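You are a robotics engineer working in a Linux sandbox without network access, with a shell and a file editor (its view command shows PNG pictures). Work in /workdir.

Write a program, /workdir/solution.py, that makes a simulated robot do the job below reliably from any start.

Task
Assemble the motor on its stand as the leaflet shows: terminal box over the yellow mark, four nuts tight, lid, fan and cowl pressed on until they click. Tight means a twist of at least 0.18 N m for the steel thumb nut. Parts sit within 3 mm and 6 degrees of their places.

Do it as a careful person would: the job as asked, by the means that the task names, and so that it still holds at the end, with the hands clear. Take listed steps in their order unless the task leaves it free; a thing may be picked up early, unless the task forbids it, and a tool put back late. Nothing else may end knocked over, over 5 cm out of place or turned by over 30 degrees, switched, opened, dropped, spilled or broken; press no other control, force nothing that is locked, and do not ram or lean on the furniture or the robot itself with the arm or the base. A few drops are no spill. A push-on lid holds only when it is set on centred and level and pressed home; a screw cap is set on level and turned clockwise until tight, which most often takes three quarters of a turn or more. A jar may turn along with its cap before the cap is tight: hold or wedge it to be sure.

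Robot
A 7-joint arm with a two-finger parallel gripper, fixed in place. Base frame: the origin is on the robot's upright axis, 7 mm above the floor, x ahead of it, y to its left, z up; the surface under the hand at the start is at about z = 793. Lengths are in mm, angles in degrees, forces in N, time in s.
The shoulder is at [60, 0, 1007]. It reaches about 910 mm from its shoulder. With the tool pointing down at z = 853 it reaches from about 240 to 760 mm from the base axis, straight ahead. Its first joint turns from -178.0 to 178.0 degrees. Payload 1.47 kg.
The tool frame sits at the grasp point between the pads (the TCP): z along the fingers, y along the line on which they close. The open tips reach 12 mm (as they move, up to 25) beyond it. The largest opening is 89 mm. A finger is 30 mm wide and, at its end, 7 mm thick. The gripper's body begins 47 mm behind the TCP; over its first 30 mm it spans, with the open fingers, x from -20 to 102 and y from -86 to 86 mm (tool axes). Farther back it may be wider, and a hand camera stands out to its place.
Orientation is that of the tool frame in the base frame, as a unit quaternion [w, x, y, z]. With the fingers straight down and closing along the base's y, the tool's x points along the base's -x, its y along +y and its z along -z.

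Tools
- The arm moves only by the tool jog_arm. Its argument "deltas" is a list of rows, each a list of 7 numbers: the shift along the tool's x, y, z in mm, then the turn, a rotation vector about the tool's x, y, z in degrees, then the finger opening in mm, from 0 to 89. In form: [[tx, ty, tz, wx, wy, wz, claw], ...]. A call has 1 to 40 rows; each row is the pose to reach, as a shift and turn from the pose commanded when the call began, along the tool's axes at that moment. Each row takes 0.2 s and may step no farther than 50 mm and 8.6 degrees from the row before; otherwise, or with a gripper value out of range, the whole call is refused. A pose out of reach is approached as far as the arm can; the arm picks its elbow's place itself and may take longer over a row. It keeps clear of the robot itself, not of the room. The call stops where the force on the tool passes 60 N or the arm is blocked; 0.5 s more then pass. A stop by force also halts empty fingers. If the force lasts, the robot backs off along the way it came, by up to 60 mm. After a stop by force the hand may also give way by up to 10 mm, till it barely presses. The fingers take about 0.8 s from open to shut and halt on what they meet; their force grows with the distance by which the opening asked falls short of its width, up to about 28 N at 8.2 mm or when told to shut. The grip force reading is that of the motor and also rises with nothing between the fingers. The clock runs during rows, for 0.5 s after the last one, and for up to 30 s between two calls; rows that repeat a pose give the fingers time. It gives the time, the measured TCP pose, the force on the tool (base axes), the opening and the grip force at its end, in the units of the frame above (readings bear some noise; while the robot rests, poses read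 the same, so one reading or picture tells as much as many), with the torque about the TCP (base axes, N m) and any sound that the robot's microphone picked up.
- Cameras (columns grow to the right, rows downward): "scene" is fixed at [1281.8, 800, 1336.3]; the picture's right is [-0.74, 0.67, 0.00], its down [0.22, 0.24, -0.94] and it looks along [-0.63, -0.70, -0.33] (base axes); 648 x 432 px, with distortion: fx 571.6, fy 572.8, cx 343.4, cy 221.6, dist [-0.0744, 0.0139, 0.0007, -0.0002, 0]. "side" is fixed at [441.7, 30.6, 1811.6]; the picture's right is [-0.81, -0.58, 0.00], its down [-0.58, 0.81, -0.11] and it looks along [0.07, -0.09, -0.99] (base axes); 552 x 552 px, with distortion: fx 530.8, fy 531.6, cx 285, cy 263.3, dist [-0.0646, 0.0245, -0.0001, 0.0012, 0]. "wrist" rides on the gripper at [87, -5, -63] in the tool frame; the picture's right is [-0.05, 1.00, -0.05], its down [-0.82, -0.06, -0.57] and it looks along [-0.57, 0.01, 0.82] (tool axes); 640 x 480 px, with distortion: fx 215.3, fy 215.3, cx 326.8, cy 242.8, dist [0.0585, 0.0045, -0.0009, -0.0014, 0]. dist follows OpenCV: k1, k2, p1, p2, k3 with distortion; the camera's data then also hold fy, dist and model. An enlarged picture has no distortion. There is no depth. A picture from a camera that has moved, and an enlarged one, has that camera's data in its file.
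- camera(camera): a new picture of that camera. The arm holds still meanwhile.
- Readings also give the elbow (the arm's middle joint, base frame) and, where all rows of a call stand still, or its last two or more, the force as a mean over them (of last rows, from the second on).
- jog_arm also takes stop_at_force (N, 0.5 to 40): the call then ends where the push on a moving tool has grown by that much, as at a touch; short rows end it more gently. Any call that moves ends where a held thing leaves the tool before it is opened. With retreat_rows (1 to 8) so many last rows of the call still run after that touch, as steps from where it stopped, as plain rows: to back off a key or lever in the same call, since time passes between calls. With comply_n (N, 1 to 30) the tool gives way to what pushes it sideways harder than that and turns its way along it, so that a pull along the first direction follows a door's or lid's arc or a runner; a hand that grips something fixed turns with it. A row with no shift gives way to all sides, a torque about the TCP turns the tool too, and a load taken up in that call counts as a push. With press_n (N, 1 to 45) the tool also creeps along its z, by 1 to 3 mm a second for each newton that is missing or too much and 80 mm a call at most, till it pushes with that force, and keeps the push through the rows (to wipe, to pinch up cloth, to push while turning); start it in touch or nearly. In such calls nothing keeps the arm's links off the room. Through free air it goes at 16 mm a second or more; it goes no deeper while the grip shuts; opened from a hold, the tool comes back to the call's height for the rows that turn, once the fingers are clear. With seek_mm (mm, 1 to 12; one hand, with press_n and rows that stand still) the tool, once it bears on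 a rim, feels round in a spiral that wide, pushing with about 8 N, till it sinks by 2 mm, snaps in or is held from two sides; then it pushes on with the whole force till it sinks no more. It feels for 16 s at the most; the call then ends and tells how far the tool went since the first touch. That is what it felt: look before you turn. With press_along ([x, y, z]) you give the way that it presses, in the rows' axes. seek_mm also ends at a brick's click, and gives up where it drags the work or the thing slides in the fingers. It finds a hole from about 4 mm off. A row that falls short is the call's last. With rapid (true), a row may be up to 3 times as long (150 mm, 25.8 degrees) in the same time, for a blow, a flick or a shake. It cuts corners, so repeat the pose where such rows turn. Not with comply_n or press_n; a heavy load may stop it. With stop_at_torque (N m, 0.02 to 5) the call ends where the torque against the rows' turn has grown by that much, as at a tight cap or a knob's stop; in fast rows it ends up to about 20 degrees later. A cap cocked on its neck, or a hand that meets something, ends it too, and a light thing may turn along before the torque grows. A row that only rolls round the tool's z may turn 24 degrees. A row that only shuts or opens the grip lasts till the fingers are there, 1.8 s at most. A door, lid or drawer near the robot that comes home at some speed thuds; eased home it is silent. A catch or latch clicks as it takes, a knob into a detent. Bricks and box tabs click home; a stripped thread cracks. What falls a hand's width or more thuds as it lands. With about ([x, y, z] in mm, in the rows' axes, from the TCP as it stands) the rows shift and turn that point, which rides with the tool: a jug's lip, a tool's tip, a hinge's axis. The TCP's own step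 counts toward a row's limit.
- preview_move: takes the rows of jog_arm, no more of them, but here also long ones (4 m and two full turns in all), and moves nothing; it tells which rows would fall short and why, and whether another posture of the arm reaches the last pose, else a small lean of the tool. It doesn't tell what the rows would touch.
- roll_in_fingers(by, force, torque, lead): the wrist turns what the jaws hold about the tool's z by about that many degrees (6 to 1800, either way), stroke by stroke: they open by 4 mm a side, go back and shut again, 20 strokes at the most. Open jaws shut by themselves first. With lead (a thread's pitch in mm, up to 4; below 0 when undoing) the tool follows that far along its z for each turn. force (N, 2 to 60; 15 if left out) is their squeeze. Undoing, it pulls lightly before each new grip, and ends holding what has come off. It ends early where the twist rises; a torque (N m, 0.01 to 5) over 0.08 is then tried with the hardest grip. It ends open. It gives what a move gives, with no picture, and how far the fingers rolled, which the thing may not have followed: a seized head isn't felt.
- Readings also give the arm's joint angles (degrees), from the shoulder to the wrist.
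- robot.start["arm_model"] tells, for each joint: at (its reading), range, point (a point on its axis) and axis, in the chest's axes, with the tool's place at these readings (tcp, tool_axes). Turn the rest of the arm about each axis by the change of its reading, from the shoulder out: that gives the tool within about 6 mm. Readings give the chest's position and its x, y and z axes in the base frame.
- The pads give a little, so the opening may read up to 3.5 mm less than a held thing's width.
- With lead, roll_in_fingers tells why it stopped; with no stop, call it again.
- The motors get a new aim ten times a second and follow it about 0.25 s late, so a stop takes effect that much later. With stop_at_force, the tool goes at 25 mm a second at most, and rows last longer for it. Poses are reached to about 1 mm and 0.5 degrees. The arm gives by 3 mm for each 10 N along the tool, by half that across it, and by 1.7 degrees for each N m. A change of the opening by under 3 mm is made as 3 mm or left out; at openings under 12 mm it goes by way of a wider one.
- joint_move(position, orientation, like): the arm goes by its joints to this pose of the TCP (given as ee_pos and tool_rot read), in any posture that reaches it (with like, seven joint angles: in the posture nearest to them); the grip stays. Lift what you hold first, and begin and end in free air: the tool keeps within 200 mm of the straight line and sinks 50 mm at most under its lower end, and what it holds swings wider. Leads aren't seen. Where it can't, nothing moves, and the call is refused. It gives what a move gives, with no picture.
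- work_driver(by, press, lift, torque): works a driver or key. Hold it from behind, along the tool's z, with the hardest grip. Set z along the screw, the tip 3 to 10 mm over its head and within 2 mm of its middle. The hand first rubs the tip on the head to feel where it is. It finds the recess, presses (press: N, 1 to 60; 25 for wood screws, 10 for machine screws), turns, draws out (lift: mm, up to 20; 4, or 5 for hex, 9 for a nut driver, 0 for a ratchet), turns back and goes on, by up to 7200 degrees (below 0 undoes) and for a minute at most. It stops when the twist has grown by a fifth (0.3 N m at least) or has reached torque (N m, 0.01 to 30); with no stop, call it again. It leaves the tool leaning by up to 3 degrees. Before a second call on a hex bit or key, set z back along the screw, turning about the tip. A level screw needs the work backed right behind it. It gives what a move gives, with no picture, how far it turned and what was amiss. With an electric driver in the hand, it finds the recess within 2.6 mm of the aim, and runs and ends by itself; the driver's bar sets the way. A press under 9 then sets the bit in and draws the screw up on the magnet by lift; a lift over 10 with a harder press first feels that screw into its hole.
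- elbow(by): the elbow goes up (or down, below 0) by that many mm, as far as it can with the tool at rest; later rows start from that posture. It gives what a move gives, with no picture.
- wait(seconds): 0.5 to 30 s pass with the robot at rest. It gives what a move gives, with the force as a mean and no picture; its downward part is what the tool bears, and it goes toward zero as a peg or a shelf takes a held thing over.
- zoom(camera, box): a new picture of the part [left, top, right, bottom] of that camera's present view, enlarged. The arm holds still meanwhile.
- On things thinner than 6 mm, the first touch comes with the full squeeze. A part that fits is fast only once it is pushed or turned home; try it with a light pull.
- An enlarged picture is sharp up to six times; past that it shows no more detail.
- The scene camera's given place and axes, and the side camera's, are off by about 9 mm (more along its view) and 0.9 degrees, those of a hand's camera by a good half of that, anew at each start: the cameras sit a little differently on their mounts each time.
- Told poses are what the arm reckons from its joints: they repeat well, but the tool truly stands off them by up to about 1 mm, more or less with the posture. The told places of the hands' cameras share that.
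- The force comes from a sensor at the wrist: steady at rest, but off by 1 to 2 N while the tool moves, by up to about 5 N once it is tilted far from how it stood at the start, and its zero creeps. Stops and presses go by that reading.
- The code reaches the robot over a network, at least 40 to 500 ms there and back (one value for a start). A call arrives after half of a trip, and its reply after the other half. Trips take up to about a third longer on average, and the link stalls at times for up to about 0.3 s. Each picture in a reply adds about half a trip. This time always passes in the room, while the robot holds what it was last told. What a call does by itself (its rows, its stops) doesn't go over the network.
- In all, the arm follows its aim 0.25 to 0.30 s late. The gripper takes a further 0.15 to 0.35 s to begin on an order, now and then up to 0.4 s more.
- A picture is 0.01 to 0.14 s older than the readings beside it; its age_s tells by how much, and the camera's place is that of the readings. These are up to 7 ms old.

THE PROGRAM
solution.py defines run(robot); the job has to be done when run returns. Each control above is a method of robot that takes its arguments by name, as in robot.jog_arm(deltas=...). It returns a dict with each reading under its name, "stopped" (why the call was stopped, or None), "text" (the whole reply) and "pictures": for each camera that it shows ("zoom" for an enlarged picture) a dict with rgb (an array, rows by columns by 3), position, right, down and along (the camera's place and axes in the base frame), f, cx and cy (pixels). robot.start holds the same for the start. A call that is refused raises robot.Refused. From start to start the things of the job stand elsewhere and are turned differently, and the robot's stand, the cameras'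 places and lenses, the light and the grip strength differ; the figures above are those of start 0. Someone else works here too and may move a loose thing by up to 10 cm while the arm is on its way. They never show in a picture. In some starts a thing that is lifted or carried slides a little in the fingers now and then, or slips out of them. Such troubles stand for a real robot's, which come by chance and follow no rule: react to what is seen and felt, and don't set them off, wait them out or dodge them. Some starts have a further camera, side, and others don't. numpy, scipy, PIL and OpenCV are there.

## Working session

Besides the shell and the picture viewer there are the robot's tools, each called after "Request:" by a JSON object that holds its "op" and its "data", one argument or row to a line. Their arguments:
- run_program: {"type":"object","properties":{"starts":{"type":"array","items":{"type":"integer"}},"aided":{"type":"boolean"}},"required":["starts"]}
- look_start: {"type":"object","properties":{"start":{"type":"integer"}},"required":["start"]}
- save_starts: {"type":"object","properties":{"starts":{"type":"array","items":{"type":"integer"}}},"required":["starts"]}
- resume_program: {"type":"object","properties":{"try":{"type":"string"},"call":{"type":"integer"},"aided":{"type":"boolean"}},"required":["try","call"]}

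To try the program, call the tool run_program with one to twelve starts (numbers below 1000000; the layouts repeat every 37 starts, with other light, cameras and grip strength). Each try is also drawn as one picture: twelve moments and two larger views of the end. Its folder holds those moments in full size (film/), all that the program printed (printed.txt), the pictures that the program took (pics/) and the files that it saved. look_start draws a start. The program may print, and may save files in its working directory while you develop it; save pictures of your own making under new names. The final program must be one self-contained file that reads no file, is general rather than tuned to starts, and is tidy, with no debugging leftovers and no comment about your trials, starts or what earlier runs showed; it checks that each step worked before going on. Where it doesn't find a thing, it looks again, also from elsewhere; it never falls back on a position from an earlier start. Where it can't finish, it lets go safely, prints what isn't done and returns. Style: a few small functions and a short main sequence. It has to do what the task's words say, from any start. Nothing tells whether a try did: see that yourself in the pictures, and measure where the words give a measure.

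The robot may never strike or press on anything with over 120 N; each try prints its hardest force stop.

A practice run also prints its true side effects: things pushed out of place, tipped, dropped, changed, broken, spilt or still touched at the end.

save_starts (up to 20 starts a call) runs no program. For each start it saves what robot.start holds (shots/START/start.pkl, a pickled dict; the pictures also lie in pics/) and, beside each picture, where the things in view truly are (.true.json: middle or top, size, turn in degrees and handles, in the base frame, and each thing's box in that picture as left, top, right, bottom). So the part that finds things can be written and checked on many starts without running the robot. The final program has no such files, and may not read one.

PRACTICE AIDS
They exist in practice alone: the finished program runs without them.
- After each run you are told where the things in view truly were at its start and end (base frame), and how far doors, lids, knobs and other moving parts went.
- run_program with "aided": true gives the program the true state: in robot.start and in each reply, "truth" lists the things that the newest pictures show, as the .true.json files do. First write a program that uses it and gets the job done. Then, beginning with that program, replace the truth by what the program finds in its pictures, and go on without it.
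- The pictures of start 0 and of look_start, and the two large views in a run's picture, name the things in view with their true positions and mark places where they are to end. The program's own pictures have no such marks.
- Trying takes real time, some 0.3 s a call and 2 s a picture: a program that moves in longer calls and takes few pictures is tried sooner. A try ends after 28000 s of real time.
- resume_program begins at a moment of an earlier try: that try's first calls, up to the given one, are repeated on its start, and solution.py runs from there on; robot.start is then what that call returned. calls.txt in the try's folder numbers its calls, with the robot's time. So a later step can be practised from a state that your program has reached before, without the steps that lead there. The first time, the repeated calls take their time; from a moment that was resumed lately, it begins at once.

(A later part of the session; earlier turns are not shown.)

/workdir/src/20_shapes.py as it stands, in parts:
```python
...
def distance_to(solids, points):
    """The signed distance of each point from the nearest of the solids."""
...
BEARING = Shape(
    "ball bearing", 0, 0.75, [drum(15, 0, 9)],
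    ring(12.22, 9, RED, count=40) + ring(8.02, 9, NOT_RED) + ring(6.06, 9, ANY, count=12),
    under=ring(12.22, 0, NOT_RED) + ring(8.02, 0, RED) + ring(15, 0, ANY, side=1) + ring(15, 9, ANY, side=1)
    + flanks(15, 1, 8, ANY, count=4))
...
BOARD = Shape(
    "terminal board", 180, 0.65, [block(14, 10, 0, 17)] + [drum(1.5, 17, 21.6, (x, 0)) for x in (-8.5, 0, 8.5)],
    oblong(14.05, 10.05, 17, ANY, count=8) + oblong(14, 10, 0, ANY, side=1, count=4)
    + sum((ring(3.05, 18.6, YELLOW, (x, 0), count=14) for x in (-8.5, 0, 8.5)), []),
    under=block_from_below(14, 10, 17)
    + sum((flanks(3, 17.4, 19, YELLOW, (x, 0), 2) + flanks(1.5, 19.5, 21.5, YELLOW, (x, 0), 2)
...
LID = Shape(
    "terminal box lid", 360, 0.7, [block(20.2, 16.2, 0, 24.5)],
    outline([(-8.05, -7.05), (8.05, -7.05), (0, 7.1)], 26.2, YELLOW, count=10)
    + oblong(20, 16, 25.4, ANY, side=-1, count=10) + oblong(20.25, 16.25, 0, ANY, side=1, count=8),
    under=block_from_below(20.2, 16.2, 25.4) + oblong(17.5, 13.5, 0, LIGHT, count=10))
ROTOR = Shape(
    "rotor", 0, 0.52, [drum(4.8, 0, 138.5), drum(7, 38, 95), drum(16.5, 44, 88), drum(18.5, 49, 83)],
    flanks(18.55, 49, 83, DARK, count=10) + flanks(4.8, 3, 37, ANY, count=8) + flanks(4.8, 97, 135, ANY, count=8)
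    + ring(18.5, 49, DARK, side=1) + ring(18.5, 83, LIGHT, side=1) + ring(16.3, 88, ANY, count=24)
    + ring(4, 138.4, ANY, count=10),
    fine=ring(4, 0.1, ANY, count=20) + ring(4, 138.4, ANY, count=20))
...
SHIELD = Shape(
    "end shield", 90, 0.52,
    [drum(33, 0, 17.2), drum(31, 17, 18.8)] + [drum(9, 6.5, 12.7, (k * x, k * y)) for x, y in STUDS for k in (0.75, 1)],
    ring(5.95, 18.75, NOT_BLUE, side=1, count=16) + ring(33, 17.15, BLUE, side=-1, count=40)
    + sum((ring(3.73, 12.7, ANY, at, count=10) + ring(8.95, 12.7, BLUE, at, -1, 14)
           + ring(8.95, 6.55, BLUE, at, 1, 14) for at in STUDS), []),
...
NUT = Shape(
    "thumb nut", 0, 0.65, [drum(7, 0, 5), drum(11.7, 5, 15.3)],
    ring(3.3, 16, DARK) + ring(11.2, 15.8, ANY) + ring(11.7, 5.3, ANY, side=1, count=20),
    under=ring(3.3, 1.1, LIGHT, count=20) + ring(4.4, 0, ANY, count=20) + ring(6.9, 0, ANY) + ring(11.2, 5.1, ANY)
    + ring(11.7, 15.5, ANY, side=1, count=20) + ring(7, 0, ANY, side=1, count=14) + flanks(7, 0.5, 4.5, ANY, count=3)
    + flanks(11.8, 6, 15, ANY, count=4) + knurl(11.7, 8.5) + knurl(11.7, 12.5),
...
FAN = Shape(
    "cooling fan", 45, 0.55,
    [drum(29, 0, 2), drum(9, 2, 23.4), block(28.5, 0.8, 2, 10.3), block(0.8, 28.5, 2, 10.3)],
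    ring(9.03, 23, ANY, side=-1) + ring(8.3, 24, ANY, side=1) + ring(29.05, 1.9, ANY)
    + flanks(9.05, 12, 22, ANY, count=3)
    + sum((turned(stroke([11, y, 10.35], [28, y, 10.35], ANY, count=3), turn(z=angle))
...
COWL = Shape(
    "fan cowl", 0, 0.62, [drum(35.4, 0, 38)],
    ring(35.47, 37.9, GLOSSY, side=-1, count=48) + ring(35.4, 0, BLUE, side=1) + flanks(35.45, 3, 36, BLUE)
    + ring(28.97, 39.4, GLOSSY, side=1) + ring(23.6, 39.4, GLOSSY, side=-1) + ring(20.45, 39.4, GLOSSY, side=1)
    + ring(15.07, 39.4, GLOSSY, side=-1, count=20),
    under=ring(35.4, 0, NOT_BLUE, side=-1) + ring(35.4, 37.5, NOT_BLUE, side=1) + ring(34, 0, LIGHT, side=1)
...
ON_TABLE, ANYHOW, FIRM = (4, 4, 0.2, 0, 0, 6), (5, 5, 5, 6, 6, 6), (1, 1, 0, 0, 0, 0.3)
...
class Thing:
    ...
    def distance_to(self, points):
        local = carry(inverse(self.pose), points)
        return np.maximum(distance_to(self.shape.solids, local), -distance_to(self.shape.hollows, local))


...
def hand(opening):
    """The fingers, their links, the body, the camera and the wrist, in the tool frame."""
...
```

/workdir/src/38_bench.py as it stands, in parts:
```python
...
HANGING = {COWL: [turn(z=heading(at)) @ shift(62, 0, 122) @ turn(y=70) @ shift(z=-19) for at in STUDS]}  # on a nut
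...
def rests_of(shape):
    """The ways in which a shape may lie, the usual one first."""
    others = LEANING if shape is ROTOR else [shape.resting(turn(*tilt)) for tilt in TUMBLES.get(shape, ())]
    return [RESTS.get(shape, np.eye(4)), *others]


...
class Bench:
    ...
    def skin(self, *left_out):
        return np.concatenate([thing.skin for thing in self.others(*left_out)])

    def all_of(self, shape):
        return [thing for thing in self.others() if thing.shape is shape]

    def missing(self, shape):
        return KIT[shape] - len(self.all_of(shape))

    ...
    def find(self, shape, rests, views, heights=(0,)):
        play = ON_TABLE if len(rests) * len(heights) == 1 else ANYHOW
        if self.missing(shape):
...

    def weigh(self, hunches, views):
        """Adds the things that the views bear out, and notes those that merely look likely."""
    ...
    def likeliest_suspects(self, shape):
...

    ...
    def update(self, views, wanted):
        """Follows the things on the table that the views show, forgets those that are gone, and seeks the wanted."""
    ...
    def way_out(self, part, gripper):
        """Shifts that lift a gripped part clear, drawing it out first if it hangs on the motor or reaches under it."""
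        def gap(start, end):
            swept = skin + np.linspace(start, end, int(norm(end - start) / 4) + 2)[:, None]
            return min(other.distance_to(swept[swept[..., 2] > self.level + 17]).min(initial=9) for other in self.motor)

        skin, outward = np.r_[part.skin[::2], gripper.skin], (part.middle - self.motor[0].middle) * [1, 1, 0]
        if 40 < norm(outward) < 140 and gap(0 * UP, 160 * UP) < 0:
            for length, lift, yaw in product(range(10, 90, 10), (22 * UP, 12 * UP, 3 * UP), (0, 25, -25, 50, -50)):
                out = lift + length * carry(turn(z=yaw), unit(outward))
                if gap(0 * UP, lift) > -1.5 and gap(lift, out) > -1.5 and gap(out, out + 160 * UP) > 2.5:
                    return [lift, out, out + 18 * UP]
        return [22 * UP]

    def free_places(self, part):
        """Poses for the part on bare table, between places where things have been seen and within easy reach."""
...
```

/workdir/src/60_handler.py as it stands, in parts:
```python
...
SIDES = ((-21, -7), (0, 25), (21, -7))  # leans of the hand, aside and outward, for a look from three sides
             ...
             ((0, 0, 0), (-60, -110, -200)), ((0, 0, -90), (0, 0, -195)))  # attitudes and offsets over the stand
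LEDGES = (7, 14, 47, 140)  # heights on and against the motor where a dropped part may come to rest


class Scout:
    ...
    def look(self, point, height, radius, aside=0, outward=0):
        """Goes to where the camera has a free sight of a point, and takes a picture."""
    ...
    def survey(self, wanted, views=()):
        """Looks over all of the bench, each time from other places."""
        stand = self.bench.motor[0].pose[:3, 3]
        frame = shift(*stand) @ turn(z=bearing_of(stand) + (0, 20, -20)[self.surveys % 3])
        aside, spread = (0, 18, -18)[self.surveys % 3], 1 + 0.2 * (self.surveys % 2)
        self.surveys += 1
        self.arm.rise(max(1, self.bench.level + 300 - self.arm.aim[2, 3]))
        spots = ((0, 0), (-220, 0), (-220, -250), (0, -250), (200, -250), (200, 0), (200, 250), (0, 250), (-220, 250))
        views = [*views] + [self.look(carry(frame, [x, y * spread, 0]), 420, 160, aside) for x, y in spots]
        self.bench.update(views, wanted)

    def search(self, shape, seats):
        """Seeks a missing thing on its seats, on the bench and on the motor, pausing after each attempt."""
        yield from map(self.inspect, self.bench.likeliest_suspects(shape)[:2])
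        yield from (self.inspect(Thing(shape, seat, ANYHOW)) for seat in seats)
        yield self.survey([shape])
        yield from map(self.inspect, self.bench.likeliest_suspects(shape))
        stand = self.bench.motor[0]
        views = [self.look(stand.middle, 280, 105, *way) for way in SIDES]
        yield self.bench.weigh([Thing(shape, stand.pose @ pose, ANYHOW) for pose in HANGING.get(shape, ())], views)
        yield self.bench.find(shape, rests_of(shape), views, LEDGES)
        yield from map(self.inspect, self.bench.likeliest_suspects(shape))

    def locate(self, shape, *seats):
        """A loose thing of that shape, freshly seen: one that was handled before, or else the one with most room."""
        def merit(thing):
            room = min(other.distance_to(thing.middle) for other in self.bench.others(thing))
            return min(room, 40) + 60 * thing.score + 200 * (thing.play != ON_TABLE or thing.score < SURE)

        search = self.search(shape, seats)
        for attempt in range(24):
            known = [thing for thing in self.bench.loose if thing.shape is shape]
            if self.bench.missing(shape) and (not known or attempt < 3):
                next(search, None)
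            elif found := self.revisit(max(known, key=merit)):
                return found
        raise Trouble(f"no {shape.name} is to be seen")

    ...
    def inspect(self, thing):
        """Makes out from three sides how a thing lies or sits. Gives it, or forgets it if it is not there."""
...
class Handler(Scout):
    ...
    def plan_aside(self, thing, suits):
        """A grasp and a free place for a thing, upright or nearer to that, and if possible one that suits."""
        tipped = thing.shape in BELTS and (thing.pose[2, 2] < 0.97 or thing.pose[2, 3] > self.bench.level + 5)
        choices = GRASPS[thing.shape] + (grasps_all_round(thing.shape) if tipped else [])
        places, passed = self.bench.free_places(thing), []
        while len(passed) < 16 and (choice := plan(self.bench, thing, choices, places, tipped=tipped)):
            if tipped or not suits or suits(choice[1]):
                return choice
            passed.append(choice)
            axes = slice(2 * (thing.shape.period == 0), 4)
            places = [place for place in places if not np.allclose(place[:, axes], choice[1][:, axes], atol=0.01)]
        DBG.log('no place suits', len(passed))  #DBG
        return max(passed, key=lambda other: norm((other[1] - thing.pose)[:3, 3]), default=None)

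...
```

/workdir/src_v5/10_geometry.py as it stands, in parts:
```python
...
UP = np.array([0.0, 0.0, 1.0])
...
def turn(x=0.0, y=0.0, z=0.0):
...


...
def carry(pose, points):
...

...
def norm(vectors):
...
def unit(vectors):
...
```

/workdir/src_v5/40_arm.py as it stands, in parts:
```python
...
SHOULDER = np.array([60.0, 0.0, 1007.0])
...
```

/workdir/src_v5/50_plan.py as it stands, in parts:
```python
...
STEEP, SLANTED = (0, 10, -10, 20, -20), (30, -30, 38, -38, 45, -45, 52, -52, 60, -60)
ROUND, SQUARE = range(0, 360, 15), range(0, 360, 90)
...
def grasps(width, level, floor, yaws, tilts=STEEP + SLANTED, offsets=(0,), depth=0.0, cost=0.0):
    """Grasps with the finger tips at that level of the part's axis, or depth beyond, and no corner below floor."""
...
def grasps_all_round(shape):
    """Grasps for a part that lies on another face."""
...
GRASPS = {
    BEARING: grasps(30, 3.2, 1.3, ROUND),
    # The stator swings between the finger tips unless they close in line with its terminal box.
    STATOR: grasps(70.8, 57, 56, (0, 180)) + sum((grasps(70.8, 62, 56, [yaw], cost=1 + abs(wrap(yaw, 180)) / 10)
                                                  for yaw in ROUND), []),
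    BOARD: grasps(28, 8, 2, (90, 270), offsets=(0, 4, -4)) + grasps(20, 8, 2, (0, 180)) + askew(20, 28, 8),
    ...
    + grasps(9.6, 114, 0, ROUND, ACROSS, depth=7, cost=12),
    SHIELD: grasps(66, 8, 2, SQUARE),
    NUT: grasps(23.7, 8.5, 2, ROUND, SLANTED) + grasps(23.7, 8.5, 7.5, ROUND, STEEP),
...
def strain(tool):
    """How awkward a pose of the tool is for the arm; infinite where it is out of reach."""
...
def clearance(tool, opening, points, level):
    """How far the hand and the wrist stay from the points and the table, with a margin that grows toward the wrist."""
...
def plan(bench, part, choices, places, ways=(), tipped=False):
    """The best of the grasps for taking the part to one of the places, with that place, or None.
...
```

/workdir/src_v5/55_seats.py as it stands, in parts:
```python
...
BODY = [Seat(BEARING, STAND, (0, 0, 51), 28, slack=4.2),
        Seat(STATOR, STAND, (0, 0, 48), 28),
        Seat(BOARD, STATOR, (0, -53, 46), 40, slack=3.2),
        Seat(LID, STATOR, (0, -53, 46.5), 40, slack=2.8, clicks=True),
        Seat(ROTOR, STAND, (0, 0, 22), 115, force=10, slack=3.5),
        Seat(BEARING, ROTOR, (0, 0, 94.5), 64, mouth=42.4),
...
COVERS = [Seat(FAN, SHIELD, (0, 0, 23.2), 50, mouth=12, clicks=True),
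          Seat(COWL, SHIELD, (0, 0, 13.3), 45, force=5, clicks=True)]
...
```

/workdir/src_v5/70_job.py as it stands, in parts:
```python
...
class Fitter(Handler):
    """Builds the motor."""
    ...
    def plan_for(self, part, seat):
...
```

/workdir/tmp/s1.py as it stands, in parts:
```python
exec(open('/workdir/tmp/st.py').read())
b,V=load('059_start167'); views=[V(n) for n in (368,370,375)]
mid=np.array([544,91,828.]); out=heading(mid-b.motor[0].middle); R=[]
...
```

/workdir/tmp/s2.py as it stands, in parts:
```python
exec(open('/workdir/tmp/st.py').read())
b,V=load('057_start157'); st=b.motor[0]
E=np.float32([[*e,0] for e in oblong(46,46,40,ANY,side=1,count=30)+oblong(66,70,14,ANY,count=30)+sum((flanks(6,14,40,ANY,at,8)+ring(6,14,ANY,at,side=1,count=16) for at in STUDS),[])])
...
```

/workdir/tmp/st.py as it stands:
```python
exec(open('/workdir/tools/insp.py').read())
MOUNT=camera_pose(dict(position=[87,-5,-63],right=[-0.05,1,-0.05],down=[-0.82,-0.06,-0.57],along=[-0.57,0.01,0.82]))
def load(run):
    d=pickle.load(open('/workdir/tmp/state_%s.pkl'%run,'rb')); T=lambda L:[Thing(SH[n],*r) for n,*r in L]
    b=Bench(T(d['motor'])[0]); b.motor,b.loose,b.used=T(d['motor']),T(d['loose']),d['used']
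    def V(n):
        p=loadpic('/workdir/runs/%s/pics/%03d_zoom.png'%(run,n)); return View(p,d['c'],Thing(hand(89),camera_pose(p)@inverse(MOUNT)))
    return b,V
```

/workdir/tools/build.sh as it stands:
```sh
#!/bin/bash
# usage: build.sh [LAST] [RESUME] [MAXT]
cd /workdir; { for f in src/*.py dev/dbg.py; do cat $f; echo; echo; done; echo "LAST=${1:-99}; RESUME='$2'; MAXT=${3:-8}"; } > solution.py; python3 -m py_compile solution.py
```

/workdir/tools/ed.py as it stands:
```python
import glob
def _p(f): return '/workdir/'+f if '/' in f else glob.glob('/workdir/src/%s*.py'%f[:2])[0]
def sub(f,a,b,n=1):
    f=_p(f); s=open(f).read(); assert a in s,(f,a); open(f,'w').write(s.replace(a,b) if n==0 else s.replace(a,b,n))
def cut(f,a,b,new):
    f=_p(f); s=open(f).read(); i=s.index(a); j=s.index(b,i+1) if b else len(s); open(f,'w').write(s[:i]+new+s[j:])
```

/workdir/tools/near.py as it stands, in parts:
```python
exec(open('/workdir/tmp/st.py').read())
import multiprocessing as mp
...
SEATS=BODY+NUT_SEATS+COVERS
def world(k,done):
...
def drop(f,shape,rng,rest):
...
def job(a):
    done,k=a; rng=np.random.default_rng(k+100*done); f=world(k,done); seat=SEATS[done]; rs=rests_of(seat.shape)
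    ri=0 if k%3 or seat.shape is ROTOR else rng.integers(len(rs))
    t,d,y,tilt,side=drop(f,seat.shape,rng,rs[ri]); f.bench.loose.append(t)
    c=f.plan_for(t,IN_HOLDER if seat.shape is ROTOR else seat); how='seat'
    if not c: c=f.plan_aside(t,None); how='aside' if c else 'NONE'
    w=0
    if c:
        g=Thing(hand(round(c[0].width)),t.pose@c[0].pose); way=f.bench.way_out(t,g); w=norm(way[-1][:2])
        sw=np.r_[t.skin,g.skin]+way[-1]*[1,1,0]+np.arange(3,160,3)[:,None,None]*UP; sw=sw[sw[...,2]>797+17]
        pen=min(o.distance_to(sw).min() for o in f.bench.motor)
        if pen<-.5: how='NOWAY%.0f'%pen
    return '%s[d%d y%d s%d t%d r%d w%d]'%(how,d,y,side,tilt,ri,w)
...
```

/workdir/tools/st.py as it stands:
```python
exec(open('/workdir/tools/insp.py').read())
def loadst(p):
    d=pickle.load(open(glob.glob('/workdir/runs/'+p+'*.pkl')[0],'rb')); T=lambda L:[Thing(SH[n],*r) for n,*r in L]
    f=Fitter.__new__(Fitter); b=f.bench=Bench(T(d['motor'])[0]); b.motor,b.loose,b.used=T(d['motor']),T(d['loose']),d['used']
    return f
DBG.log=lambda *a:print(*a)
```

```bash
cd /workdir && cat > tmp/e.py <<'EOF'
exec(open('/workdir/tools/ed.py').read())
sub('60','''(thing.pose[2, 2] < 0.97 or thing.pose[2, 3] > self.bench.level + 5)''','''thing.pose[2, 2] < 0.97''')
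cut('38','''        if 40 < norm(outward)''','''        return [22 * UP]''','''        if 40 < norm(outward) < 140 and gap(0 * UP, 160 * UP) < 0:
            for length, lift, yaw in product(range(10, 90, 10), (22, 10, 2), sorted(range(-75, 76, 15), key=abs)):
                up, out = lift * UP, lift * UP + length * carry(turn(z=yaw), unit(outward))
                if gap(0 * UP, up) > -1.5 and gap(up, out) > -1.5 and gap(out, out + 160 * UP) > 2.5:
                    return [up, out, out + 20 * UP]
''')
EOF
python3 tmp/e.py; cat > tmp/s3.py <<'EOF'
exec(open('/workdir/tmp/st.py').read())
DBG.log=print
for run,shape,seat in (('059_start167',SHIELD,BODY[6]),('057_start157',COWL,COVERS[1])):
    b,V=load(run); f=Fitter.__new__(Fitter); f.bench=b; f.load=None
    if shape is SHIELD: b.find(SHIELD,rests_of(SHIELD),[V(n) for n in (368,370,375)],LEDGES)
    else: b.weigh([Thing(COWL,b.motor[0].pose@p,ANYHOW) for p in HANGING[COWL]],[V(n) for n in (820,822,824)])
    t=b.all_of(shape)[0]; print(t.middle,t.score)
    c=f.plan_for(t,seat) or f.plan_aside(t,None); DBG.plan('x',t,c); t0=time.time()
    print(b.way_out(t,Thing(hand(round(c[0].width)),t.pose@c[0].pose)),time.time()-t0)
EOF
python3 tmp/s3.py; time timeout 400 python3 tools/near.py 32 3 4 6
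```

```text
[542.78  91.34 827.57] 1.1479125674075492
PLAN seat on stand end shield w 66 tilt 10 cost 9.9 r490 att [ 24.  -4. -81.] bend 48 -> r537 att [  4.   9. -25.] bend 78 tip 0
PLAN x end shield w 66 tilt 10 cost 9.9 r490 att [ 24.  -4. -81.] bend 48 -> r537 att [  4.   9. -25.] bend 78 tip 0
[array([ 0.,  0., 22.])] 1.3942146301269531
[631.77  62.6  915.82] 0.8270971377549774
PLAN seat on end shield fan cowl w 70.8 tilt -20 cost 14.7 r582 att [ 47.  25. -29.] bend 115 -> r538 att [ -7. -19. -19.] bend 38 tip 0
PLAN x fan cowl w 70.8 tilt -20 cost 14.7 r582 att [ 47.  25. -29.] bend 115 -> r538 att [ -7. -19. -19.] bend 38 tip 0
[array([ 0.,  0., 22.]), array([ 12.58, -15.55,  22.  ]), array([ 12.58, -15.55,  42.  ])] 3.2722907066345215
terminal box lid 3 {'seat': 5, 'aside': 19, 'NONE': 5} NONE[d49 y-18 s0 t0 r0 w0] NOWAY-4[d54 y-42 s0 t0 r3 w0] NONE[d67 y16 s89 t0 r0 w0] NOWAY-5[d45 y36 s-90 t0 r0 w0] NONE[d84 y-1 s180 t0 r1 w0] NONE[d64 y52 s-90 t0 r1 w0] NONE[d58 y32 s89 t0 r0 w0] NOWAY-4[d56 y-29 s0 t0 r0 w0]
rotor 4 {'seat': 17, 'aside': 9, 'NONE': 3} NOWAY-4[d60 y57 s0 t0 r0 w0] NONE[d84 y54 s180 t0 r0 w0] NOWAY-12[d84 y6 s-90 t6 r0 w0] NONE[d70 y17 s89 t9 r0 w0] NOWAY-8[d81 y35 s180 t6 r0 w0] NONE[d59 y55 s-90 t0 r0 w0]
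end shield 6 {'seat': 23, 'aside': 4, 'NONE': 4} NONE[d99 y-31 s89 t12 r0 w0] NOWAY-12[d58 y47 s-90 t0 r1 w0] NONE[d63 y-11 s-90 t0 r1 w0] NONE[d76 y55 s89 t15 r0 w0] NONE[d77 y54 s180 t15 r0 w0]
real	1m49.263s
user	3m24.843s
sys	0m5.402s
```

```bash
cd /workdir && cat > tmp/e.py <<'EOF'
exec(open('/workdir/tools/ed.py').read())
cut('38','''        if 40 < norm(outward)''','''        return [22 * UP]''','''        if 40 < norm(outward) < 140 and gap(0 * UP, 160 * UP) < 0:
            least = min(gap(0 * UP, 0 * UP), 0) - 1
            for lift, length, yaw in product((22, 5, 0.5), range(10, 90, 10), sorted(range(-90, 91, 15), key=abs)):
                up, out = lift * UP, lift * UP + length * carry(turn(z=yaw), unit(outward))
                if gap(0 * UP, up) > least and gap(up, out) > least and gap(out, out + 160 * UP) > 2.5:
                    return [up, out, out + 20 * UP]
''')
sub('tools/near.py',"""        if pen<-.5: how='NOWAY%.0f'%pen""","""        if pen<-.5: how='NOWAY%.0f'%pen+str([o.shape.name for o in f.bench.motor if o.distance_to(sw).min()<-.5])""")
EOF
python3 tmp/e.py; python3 tmp/s3.py | grep array; time timeout 400 python3 tools/near.py 32 3 4 6
```

```text
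[array([0. , 0. , 0.5]), array([-13.79, -37.55,   0.5 ]), array([-13.79, -37.55,  20.5 ])] 3.21822452545166
[array([ 0.,  0., 22.]), array([ 12.58, -15.55,  22.  ]), array([ 12.58, -15.55,  42.  ])] 1.5156254768371582
terminal box lid 3 {'seat': 5, 'aside': 21, 'NONE': 5} NONE[d49 y-18 s0 t0 r0 w0] NOWAY-4['stand'][d54 y-42 s0 t0 r3 w0] NONE[d67 y16 s89 t0 r0 w0] NONE[d84 y-1 s180 t0 r1 w0] NONE[d64 y52 s-90 t0 r1 w0] NONE[d58 y32 s89 t0 r0 w0]
rotor 4 {'seat': 17, 'aside': 12, 'NONE': 3} NONE[d84 y54 s180 t0 r0 w0] NONE[d70 y17 s89 t9 r0 w0] NONE[d59 y55 s-90 t0 r0 w0]
end shield 6 {'seat': 23, 'aside': 4, 'NONE': 4} NONE[d99 y-31 s89 t12 r0 w0] NOWAY-12['stand', 'ball bearing', 'stator', 'terminal board', 'terminal box lid', 'rotor', 'ball bearing'][d58 y47 s-90 t0 r1 w0] NONE[d63 y-11 s-90 t0 r1 w0] NONE[d76 y55 s89 t15 r0 w0] NONE[d77 y54 s180 t15 r0 w0]
real	1m52.990s
user	3m32.173s
sys	0m5.241s
```

```bash
cd /workdir && cat > tmp/e.py <<'EOF'
exec(open('/workdir/tools/ed.py').read())
sub('50','''    SHIELD: grasps(66, 8, 2, SQUARE),''','''    SHIELD: grasps(66, 8, 2, SQUARE) + grasps(18, 5, 2, range(45, 360, 90), STEEP, [55], cost=25),''')
EOF
python3 tmp/e.py; timeout 300 python3 tools/near.py 48 6; tools/build.sh 9 /workdir/tmp/state_059_start167.pkl 4
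```

```text
end shield 6 {'seat': 34, 'aside': 7, 'NONE': 6} NONE[d99 y-31 s89 t12 r0 w0] NOWAY-12['stand', 'ball bearing', 'stator', 'terminal board', 'terminal box lid', 'rotor', 'ball bearing'][d58 y47 s-90 t0 r1 w0] NONE[d63 y-11 s-90 t0 r1 w0] NONE[d76 y55 s89 t15 r0 w0] NONE[d94 y-43 s180 t12 r0 w0] NONE[d79 y-52 s180 t15 r0 w0] NONE[d82 y-45 s180 t15 r0 w0]
```

Request:
{"op": "resume_program", "data": {
  "try": "059_start167",
  "call": 289
}}

```text
start 167: the program ran to its end; ended at 862 s after 58 calls; force stops 0; side effects: none; picture: runs/060_start167/film.png
truly, at the start (base frame, mm): ball bearing middle [588.0, 288.0, 811.0], turned 74.0 degrees; ball bearing middle [594.0, 500.0, 811.0], turned 159.0 degrees; stator middle [509.0, 532.0, 846.0], turned -9.0 degrees; rotor middle [774.0, 18.0, 825.0], turned 167.0 degrees; end shield middle [500.0, -4.0, 816.0], turned -163.0 degrees; terminal board middle [450.0, 214.0, 817.0], turned 35.0 degrees; steel thumb nut middle [575.0, 373.0, 814.0], turned -28.0 degrees; steel thumb nut middle [416.0, 110.0, 814.0], turned 11.0 degrees; steel thumb nut middle [692.0, 143.0, 814.0], turned -156.0 degrees; steel thumb nut middle [442.0, 381.0, 814.0], turned 160.0 degrees; terminal box lid middle [457.0, 300.0, 819.0], turned 27.0 degrees; cooling fan middle [370.0, -8.0, 818.0], turned 160.0 degrees; fan cowl middle [642.0, -83.0, 826.0], turned 175.0 degrees
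truly, at the end (base frame, mm): ball bearing middle [569.0, 163.0, 927.0], turned 82.0 degrees; ball bearing middle [570.0, 163.0, 862.0], turned 38.0 degrees; stator middle [553.0, 166.0, 894.0], turned -97.0 degrees; rotor middle [570.0, 163.0, 897.0], turned 170.0 degrees; end shield middle [570.0, 163.0, 937.0], turned -96.0 degrees; terminal board middle [518.0, 170.0, 911.0], turned -97.0 degrees; steel thumb nut middle [575.0, 373.0, 814.0], turned -28.0 degrees; steel thumb nut middle [416.0, 110.0, 814.0], turned 11.0 degrees; steel thumb nut middle [692.0, 143.0, 814.0], turned -156.0 degrees; steel thumb nut middle [442.0, 381.0, 814.0], turned 160.0 degrees; terminal box lid middle [517.0, 170.0, 913.0], turned -97.0 degrees; cooling fan middle [370.0, -8.0, 818.0], turned 160.0 degrees; fan cowl middle [642.0, -83.0, 826.0], turned 175.0 degrees; motor stand middle [570.0, 163.0, 878.0], turned -97.0 degrees; leaflet middle [898.0, 137.0, 939.0], turned -93.0 degrees
steps 9 sim 862 real 801
```

```bash
cd /workdir; grep -v "^\[[0-9]*\] fit" runs/060_start167/log.txt | cut -c1-190 | tail -24; sed -n 40,58p runs/060_start167/trace.txt | cut -c1-200
```

```text
[1] STEP 8 install ['end shield'] sim 0 real 642
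[7] hunches 0:0.10 6:0.07 3:0.06 11:0.05 2:0.03 13:0.03 8:0.00
[7] hunches 1:0.07 170:0.02 170:0.02
[7] hunches 0:0.12
[26] bench leaflet 0.92 cowl 1.13 fan 1.03 holder 0.97 nut 1.06 nut 1.09 nut 1.00 nut 1.05 missing ['end shield']
[38] hunches 16:1.14 7:0.24
[38] hunches 16:1.14 165:0.35 165:0.35
[38] sits? end shield [  71.87  -16.73 -108.78] tilt 15.7 yaw 23.7 score 1.14
[38] PLAN seat on stand end shield w 66 tilt 10 cost 10.5 r490 att [ 25.  -4. -82.] bend 48 -> r537 att [  4.   9. -25.] bend 78 tip 0
[46] took end shield opening 66.0 off [ 0.83 -0.36  0.2   0.15  0.03  0.82]
[51] slid 0.59 [-0.16 -0.06  0.57 -0.24 -0.07 -0.05] opening 66.0
[52] base moved [-0.3   0.18 -0.    0.   -0.   -0.01]
[54] gap 0.4 [-1.6 -0.1  3.6] [0.32 0.63]
[57] sits? end shield [-0.17 -0.1  -0.11] tilt 0.2 yaw 0.6 score 0.91
[58] END
40 joint_move {'position': [528.7575017083054, 28.418308380965467, 1106.4585333887567], 'orientation': [-0.18341872376197285, 0.978663749007126, 0.09252726147358743, -0.003680222417786727], 'like': [3
41 jog_arm {'n': 22, 'd': [15.8, 48.8, 215.8, 5.0, -0.2, 82.0, 74.0]} -> 821.5 [543.7, 63.8, 887.7] F [-0.18, 0.4, 0.24] [-0.06, -0.03, -0.01] o 74.1 0.2 [2, 10, -5, 120, 32, 56, 50] {}
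42 zoom {'camera': 'wrist', 'box': [106, 98, 504, 397]} 
43 jog_arm {'n': 2, 'd': [0.1, 0.5, -0.2, 0.0, 0.0, 0.2, 74.0]} -> 823.4 [543.7, 63.8, 887.9] F [-0.1, 0.3, 0.0] [-0.04, -0.02, -0.01] o 74.1 0.2 [2, 10, -5, 120, 32, 55, 50] {}
44 jog_arm {'stop_at_force': 7, 'n': 24, 'd': [0.1, 0.2, 47.9, -0.1, -0.0, 0.0, 74.0]} -> 829.1 [543.6, 84.2, 844.9] F [0.0, 0.2, 0.3] [-0.05, -0.02, 0.01] o 74.1 0.1 [4, 14, -3, 122, 35, 49, 48] {}
45 jog_arm {'n': 3, 'd': [0.0, 0.0, 0.0, 0.0, -0.0, 0.0, 0.0]} -> 831.4 [543.3, 84.2, 844.8] F [-0.06, 0.21, 0.33] [-0.04, -0.03, -0.01] o 66.0 27.8 [4, 14, -3, 122, 35, 49, 48] {}
46 zoom {'camera': 'wrist', 'box': [40, 75, 580, 480]} 
47 jog_arm {'stop_at_force': 16, 'n': 1, 'd': [-0.2, -0.1, -0.5, -0.0, 0.0, 0.0, 0.0]} -> 836.1 [543.3, 84.2, 844.7] F [-0.1, 0.0, 0.3] [-0.03, -0.02, 0.0] o 66.0 27.5 [4, 14, -3, 122, 35, 49, 48] {}
48 jog_arm {'stop_at_force': 16, 'n': 15, 'd': [24.9, 11.0, -12.6, -0.0, 0.0, 0.0, 0.0]} -> 839.9 [541.0, 53.7, 845.5] F [-0.1, 0.4, 0.0] [-0.05, -0.02, 0.01] o 66.0 27.5 [1, 14, -4, 122, 35, 50, 45] 
49 jog_arm {'stop_at_force': 16, 'n': 10, 'd': [-8.1, -2.5, -18.1, 0.0, -0.0, 0.0, 0.0]} -> 842.7 [540.5, 54.0, 865.5] F [-0.2, 0.3, -0.7] [-0.03, -0.04, -0.02] o 66.0 27.5 [1, 12, -5, 122, 33, 53, 47
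50 jog_arm {'n': 17, 'd': [-140.8, -78.1, -81.5, -25.7, 8.1, -62.4, 0.0]} -> 847.1 [571.7, 162.5, 1005.6] F [-0.03, 0.61, -0.36] [-0.06, -0.03, 0.01] o 66.0 28.3 [12, 20, 5, 83, 2, 86, 22] {}
51 zoom {'camera': 'wrist', 'box': [37, 74, 578, 480]} 
52 zoom {'camera': 'wrist', 'box': [8, 0, 594, 439]} 
53 jog_arm {'n': 2, 'd': [0.0, -0.0, 0.1, -0.1, 0.0, 0.0, 0.0]} -> 849.6 [571.6, 162.4, 1005.7] F [-0.2, 0.3, -0.3] [-0.04, -0.05, 0.01] o 66.0 27.6 [12, 20, 5, 83, 2, 86, 23] {}
54 jog_arm {'stop_at_force': 5, 'n': 27, 'd': [9.2, 0.0, 51.8, -0.1, 0.0, -0.0, 0.0]} -> 855.9 [571.8, 163.1, 955.7] F [-1.6, -0.1, 3.6] [0.04, 0.01, -0.01] o 66.0 27.6 [12, 21, 5, 91, 2, 78, 22] {}
55 jog_arm {'n': 3, 'd': [0.0, 0.0, -0.0, 0.0, -0.0, 0.0, 74.0]} -> 858.1 [571.8, 163.1, 955.7] F [0.0, 0.29, 0.4] [-0.03, -0.02, 0.01] o 74.1 0.0 [12, 21, 5, 91, 2, 78, 22] {}
56 jog_arm {'n': 5, 'd': [0.0, 0.0, -55.0, 0.0, -0.0, 0.0, 74.0]} -> 860.0 [580.5, 161.7, 1006.9] F [0.1, 0.3, 0.3] [-0.02, 0.0, 0.0] o 74.1 0.1 [12, 22, 5, 80, 2, 87, 23] {}
57 zoom {'camera': 'wrist', 'box': [110, 95, 497, 386]} 
58 jog_arm {'n': 3, 'd': [-13.8, 0.1, -78.8, -0.0, 0.0, 0.0, 74.0]} -> 862.0 [580.7, 161.4, 1087.4] F [-0.2, 0.4, 0.3] [-0.05, -0.05, 0.0] o 74.4 0.1 [12, 25, 5, 63, 2, 101, 24] {}
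```

```bash
cd /workdir && cat > tmp/s4.py <<'EOF'
__name__='x'
exec(open('/workdir/tools/near.py').read())
for done,N in ((6,48),(4,32),(11,16),(3,32)):
  for k in range(N):
    rng=np.random.default_rng(k+100*done); f=world(k,done); seat=SEATS[done]; rs=rests_of(seat.shape)
    ri=0 if k%3 or seat.shape is ROTOR else rng.integers(len(rs))
    t,d,y,tilt,side=drop(f,seat.shape,rng,rs[ri]); f.bench.loose.append(t); b=f.bench
    if (int(d),int(y)) not in [(99,-31),(63,-11),(76,55),(94,-43),(79,-52),(82,-45),(84,54),(70,17),(59,55),(64,6),(67,16),(84,-1),(64,52)]: continue
    G=GRASPS[t.shape]+grasps_all_round(t.shape); around=b.skin(t)
    reach=[g for g in G if strain(t.pose@g.pose)<np.inf]
    cl=sorted([(round(clearance(t.pose@g.pose,g.opening,around,b.level),1),round(clearance(t.pose@g.pose,g.opening,t.skin,0),1),g.width,g.tilt,g in [] or int(any(g is h for h in GRASPS[t.shape]))) for g in reach],reverse=True)
    print(t.shape.name,'d%d y%d s%d t%d r%d R%d'%(d,y,side,tilt,ri,norm((t.middle-SHOULDER)[:2])),len(reach),[tuple(map(float,c)) for c in cl[:3]],len(b.free_places(t)))
EOF
python3 tmp/s4.py
```

```text
end shield d99 y-31 s89 t12 r0 R735 96 [(-3.2, 3.1, 66.0, -20.0, 0.0), (-4.8, 1.2, 66.0, -20.0, 0.0), (-11.3, 4.0, 66.0, -20.0, 1.0)] 48
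end shield d63 y-11 s-90 t0 r1 R450 350 [(-3.5, -6.6, 66.0, 124.0, 0.0), (-3.5, -6.6, 66.0, 116.0, 0.0), (-5.0, -6.6, 66.0, 116.0, 0.0)] 48
end shield d76 y55 s89 t15 r0 R698 264 [(-5.8, 4.0, 66.0, 30.0, 1.0), (-5.8, 4.0, 66.0, -30.0, 1.0), (-6.2, 4.0, 66.0, 44.0, 0.0)] 48
end shield d94 y-43 s180 t12 r0 R733 234 [(1.3, 3.1, 66.0, -20.0, 0.0), (0.9, 1.0, 66.0, -20.0, 0.0), (-0.4, 3.1, 66.0, 20.0, 0.0)] 48
end shield d79 y-52 s180 t15 r0 R696 38 [(-5.6, 4.0, 18.0, 20.0, 1.0), (-7.1, 4.0, 18.0, 10.0, 1.0), (-11.0, 4.0, 66.0, -12.0, 0.0)] 48
end shield d82 y-45 s180 t15 r0 R724 64 [(-5.7, 4.0, 18.0, 20.0, 1.0), (-10.5, 3.1, 66.0, -20.0, 0.0), (-12.0, 1.0, 66.0, -20.0, 0.0)] 48
rotor d84 y54 s180 t0 r0 R681 221 [(-2.4, 4.0, 37.0, 95.0, 1.0), (-3.3, 4.0, 37.0, 115.0, 1.0), (-3.3, 4.0, 37.0, 105.0, 1.0)] 576
rotor d70 y17 s89 t9 r0 R684 162 [(-1.2, -4.1, 9.6, -135.0, 1.0), (-2.7, 4.0, 37.0, -135.0, 1.0), (-2.7, -1.2, 9.6, -125.0, 1.0)] 576
rotor d59 y55 s-90 t0 r0 R588 304 [(-0.2, 2.1, 9.6, 115.0, 1.0), (-0.2, 2.1, 9.6, -115.0, 1.0), (-0.7, 4.0, 37.0, 115.0, 1.0)] 576
cooling fan d64 y6 s-90 t0 r0 R448 1479 [(1.5, 0.9, 18.0, -60.0, 1.0), (-0.3, 1.4, 18.0, -60.0, 1.0), (-1.3, 1.2, 18.0, -52.0, 1.0)] 48
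terminal box lid d67 y16 s89 t0 r0 R650 418 [(2.0, 3.8, 40.3, 12.0, 0.0), (-1.6, 3.8, 40.3, 10.0, 1.0), (-3.6, 4.1, 32.3, -40.0, 1.0)] 48
terminal box lid d84 y-1 s180 t0 r1 R704 218 [(-11.2, 3.8, 40.3, 84.0, 0.0), (-14.8, 3.8, 40.3, 92.0, 0.0), (-18.5, 3.8, 40.3, -84.0, 0.0)] 48
terminal box lid d64 y52 s-90 t0 r1 R396 283 [(-18.3, 4.0, 32.3, -66.0, 1.0), (-18.3, 3.9, 32.3, -66.0, 1.0), (-19.8, 3.8, 40.3, -100.0, 0.0)] 48
```

```bash
cd /workdir && cat > tmp/e.py <<'EOF'
exec(open('/workdir/tools/ed.py').read())
sub('50',''' + grasps(18, 5, 2, range(45, 360, 90), STEEP, [55], cost=25),''',''',''')
sub('60','''come to rest
''','''come to rest
PERCHES = (9, 22, 40)  # and such heights on the loose things
''')
sub('60','''        """Looks over all of the bench, each time from other places."""''','''        """Looks over all of the bench, each time from other places. Gives the views."""''')
sub('60','''        self.bench.update(views, wanted)

''','''        self.bench.update(views, wanted)
        return views

''')
cut('60','''    def search(self, shape, seats):''','''    def locate(''','''    def search(self, shape, seats):
        """Seeks a missing thing on its seats, the bench, the motor and other things, pausing after each attempt."""
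        bench, stand = self.bench, self.bench.motor[0]
        yield from map(self.inspect, bench.likeliest_suspects(shape)[:2])
        yield from (self.inspect(Thing(shape, seat, ANYHOW)) for seat in seats)
        yield (overview := self.survey([shape]))
        yield from map(self.inspect, bench.likeliest_suspects(shape))
        views = [self.look(stand.middle, 280, 105, *way) for way in SIDES]
        yield bench.weigh([Thing(shape, stand.pose @ pose, ANYHOW) for pose in HANGING.get(shape, ())], views)
        yield bench.find(shape, rests_of(shape), views, LEDGES)
        yield bench.find(shape, rests_of(shape)[:1], overview, PERCHES)
        yield from map(self.inspect, bench.likeliest_suspects(shape))

''')
EOF
python3 tmp/e.py; cat > tmp/s5.py <<'EOF'
exec(open('/workdir/tmp/st.py').read())
b,V=load('059_start167'); views=[V(n) for n in (21,24,26,29,31,34,36,39,41)]
b.motor=b.motor[:1]; b.loose=[]; b.update(views,[]); full=list(b.loose); level=b.level
print([(t.shape.name.split()[-1],round(t.score,2)) for t in full])
for shape in (NUT,BEARING,BOARD,LID,FAN,SHIELD,ROTOR):
    true=[t for t in full if t.shape is shape][0]
    for h in (18.8,39):
        b.loose=[t for t in full if t is not true]; b.level=level-h; t0=time.time()
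        b.find(shape,rests_of(shape)[:1],views,PERCHES); t=b.loose[-1]
        print(shape.name,h,'missing',b.missing(shape),'%.2f'%t.score,'off %.1f'%norm(t.middle-true.middle),'%.0fs'%(time.time()-t0),flush=True)
EOF
timeout 570 python3 tmp/s5.py
```

```text
[('leaflet', 1.13), ('stator', 1.01), ('shield', 0.98), ('cowl', 1.07), ('bearing', 1.05), ('bearing', 1.05), ('lid', 1.1), ('board', 0.99), ('fan', 1.04), ('holder', 1.03), ('rotor', 0.89), ('nut', 1.18), ('nut', 1.15), ('nut', 1.1), ('nut', 0.97)]
thumb nut 18.8 missing 0 1.18 off 0.7 9s
thumb nut 39 missing 0 1.19 off 0.7 9s
ball bearing 18.8 missing 0 1.07 off 0.4 6s
ball bearing 39 missing 0 1.06 off 0.4 5s
terminal board 18.8 missing 0 1.00 off 0.4 28s
terminal board 39 missing 0 0.99 off 0.5 28s
terminal box lid 18.8 missing 0 1.10 off 0.3 45s
terminal box lid 39 missing 0 1.10 off 0.3 46s
cooling fan 18.8 missing 0 1.01 off 0.4 16s
cooling fan 39 missing 0 1.00 off 0.7 18s
end shield 18.8 missing 0 1.02 off 1.0 11s
end shield 39 missing 0 1.02 off 1.0 11s
rotor 18.8 missing 0 0.93 off 0.7 21s
rotor 39 missing 0 0.94 off 0.7 25s
```

```bash
cd /workdir && python3 tools/final.py && md5sum solution.py && grep -c DBG solution.py; awk 'length>120' solution.py | wc -l; diff tmp/final_059.py solution.py; python3 -m pyflakes solution.py 2>&1 | head; cp solution.py tmp/final_061.py
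```

```text
1738 lines
552ab568a47cb9cbf7c61695e0324f3f  solution.py
0
0
213c213,214
<     [block(66, 70, 0, 14), block(46, 46, 14, 47), drum(29.5, 47, 51)] + [drum(3, 47, 144, at) for at in STUDS],
---
>     [block(66, 70, 0, 14), block(46, 46, 40, 47), drum(29.5, 47, 51)]
>     + [drum(*post, at) for at in STUDS for post in ((6, 14, 40), (3, 47, 144))],
764a766,780
>     def way_out(self, part, gripper):
>         """Shifts that lift a gripped part clear, drawing it out first if it hangs on the motor or reaches under it."""
>         def gap(start, end):
>             swept = skin + np.linspace(start, end, int(norm(end - start) / 4) + 2)[:, None]
>             return min(other.distance_to(swept[swept[..., 2] > self.level + 17]).min(initial=9) for other in self.motor)
> 
>         skin, outward = np.r_[part.skin[::2], gripper.skin], (part.middle - self.motor[0].middle) * [1, 1, 0]
>         if 40 < norm(outward) < 140 and gap(0 * UP, 160 * UP) < 0:
>             least = min(gap(0 * UP, 0 * UP), 0) - 1
>             for lift, length, yaw in product((22, 5, 0.5), range(10, 90, 10), sorted(range(-90, 91, 15), key=abs)):
>                 up, out = lift * UP, lift * UP + length * carry(turn(z=yaw), unit(outward))
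>                 if gap(0 * UP, up) > least and gap(up, out) > least and gap(out, out + 160 * UP) > 2.5:
>                     return [up, out, out + 20 * UP]
>         return [22 * UP]
> 
1166a1183
> PERCHES = (9, 22, 40)  # and such heights on the loose things
1264c1281
<         """Looks over all of the bench, each time from other places."""
---
>         """Looks over all of the bench, each time from other places. Gives the views."""
1272a1290
>         return views
1275,1276c1293,1295
<         """Seeks a missing thing on its seats, on the bench and on the motor, pausing after each attempt."""
<         yield from map(self.inspect, self.bench.likeliest_suspects(shape)[:2])
---
>         """Seeks a missing thing on its seats, the bench, the motor and other things, pausing after each attempt."""
>         bench, stand = self.bench, self.bench.motor[0]
>         yield from map(self.inspect, bench.likeliest_suspects(shape)[:2])
1278,1280c1297,1298
<         yield self.survey([shape])
<         yield from map(self.inspect, self.bench.likeliest_suspects(shape))
<         stand = self.bench.motor[0]
---
>         yield (overview := self.survey([shape]))
>         yield from map(self.inspect, bench.likeliest_suspects(shape))
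1282,1284c1300,1303
<         yield self.bench.weigh([Thing(shape, stand.pose @ pose, ANYHOW) for pose in HANGING.get(shape, ())], views)
<         yield self.bench.find(shape, rests_of(shape), views, LEDGES)
<         yield from map(self.inspect, self.bench.likeliest_suspects(shape))
---
>         yield bench.weigh([Thing(shape, stand.pose @ pose, ANYHOW) for pose in HANGING.get(shape, ())], views)
>         yield bench.find(shape, rests_of(shape), views, LEDGES)
>         yield bench.find(shape, rests_of(shape)[:1], overview, PERCHES)
>         yield from map(self.inspect, bench.likeliest_suspects(shape))
1364d1382
<         """Takes a part and lifts it a little. One that hangs on the motor is drawn off it as well."""
1366,1368c1384,1385
<         hangs = part.shape in HANGING and part.skin[:, 2].min() > self.bench.level + 30
<         lift = shift(*22 * hangs * part.pose[:2, 2], 22)
<         if self.arm.feel(within_reach(lift @ self.arm.aim), 16):
---
>         start, gripper = self.arm.aim, Thing(hand(round(self.width)), self.arm.pose)
>         if any(self.arm.feel(within_reach(shift(*step) @ start), 16) for step in self.bench.way_out(part, gripper)):
python3.13: No module named pyflakes
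```

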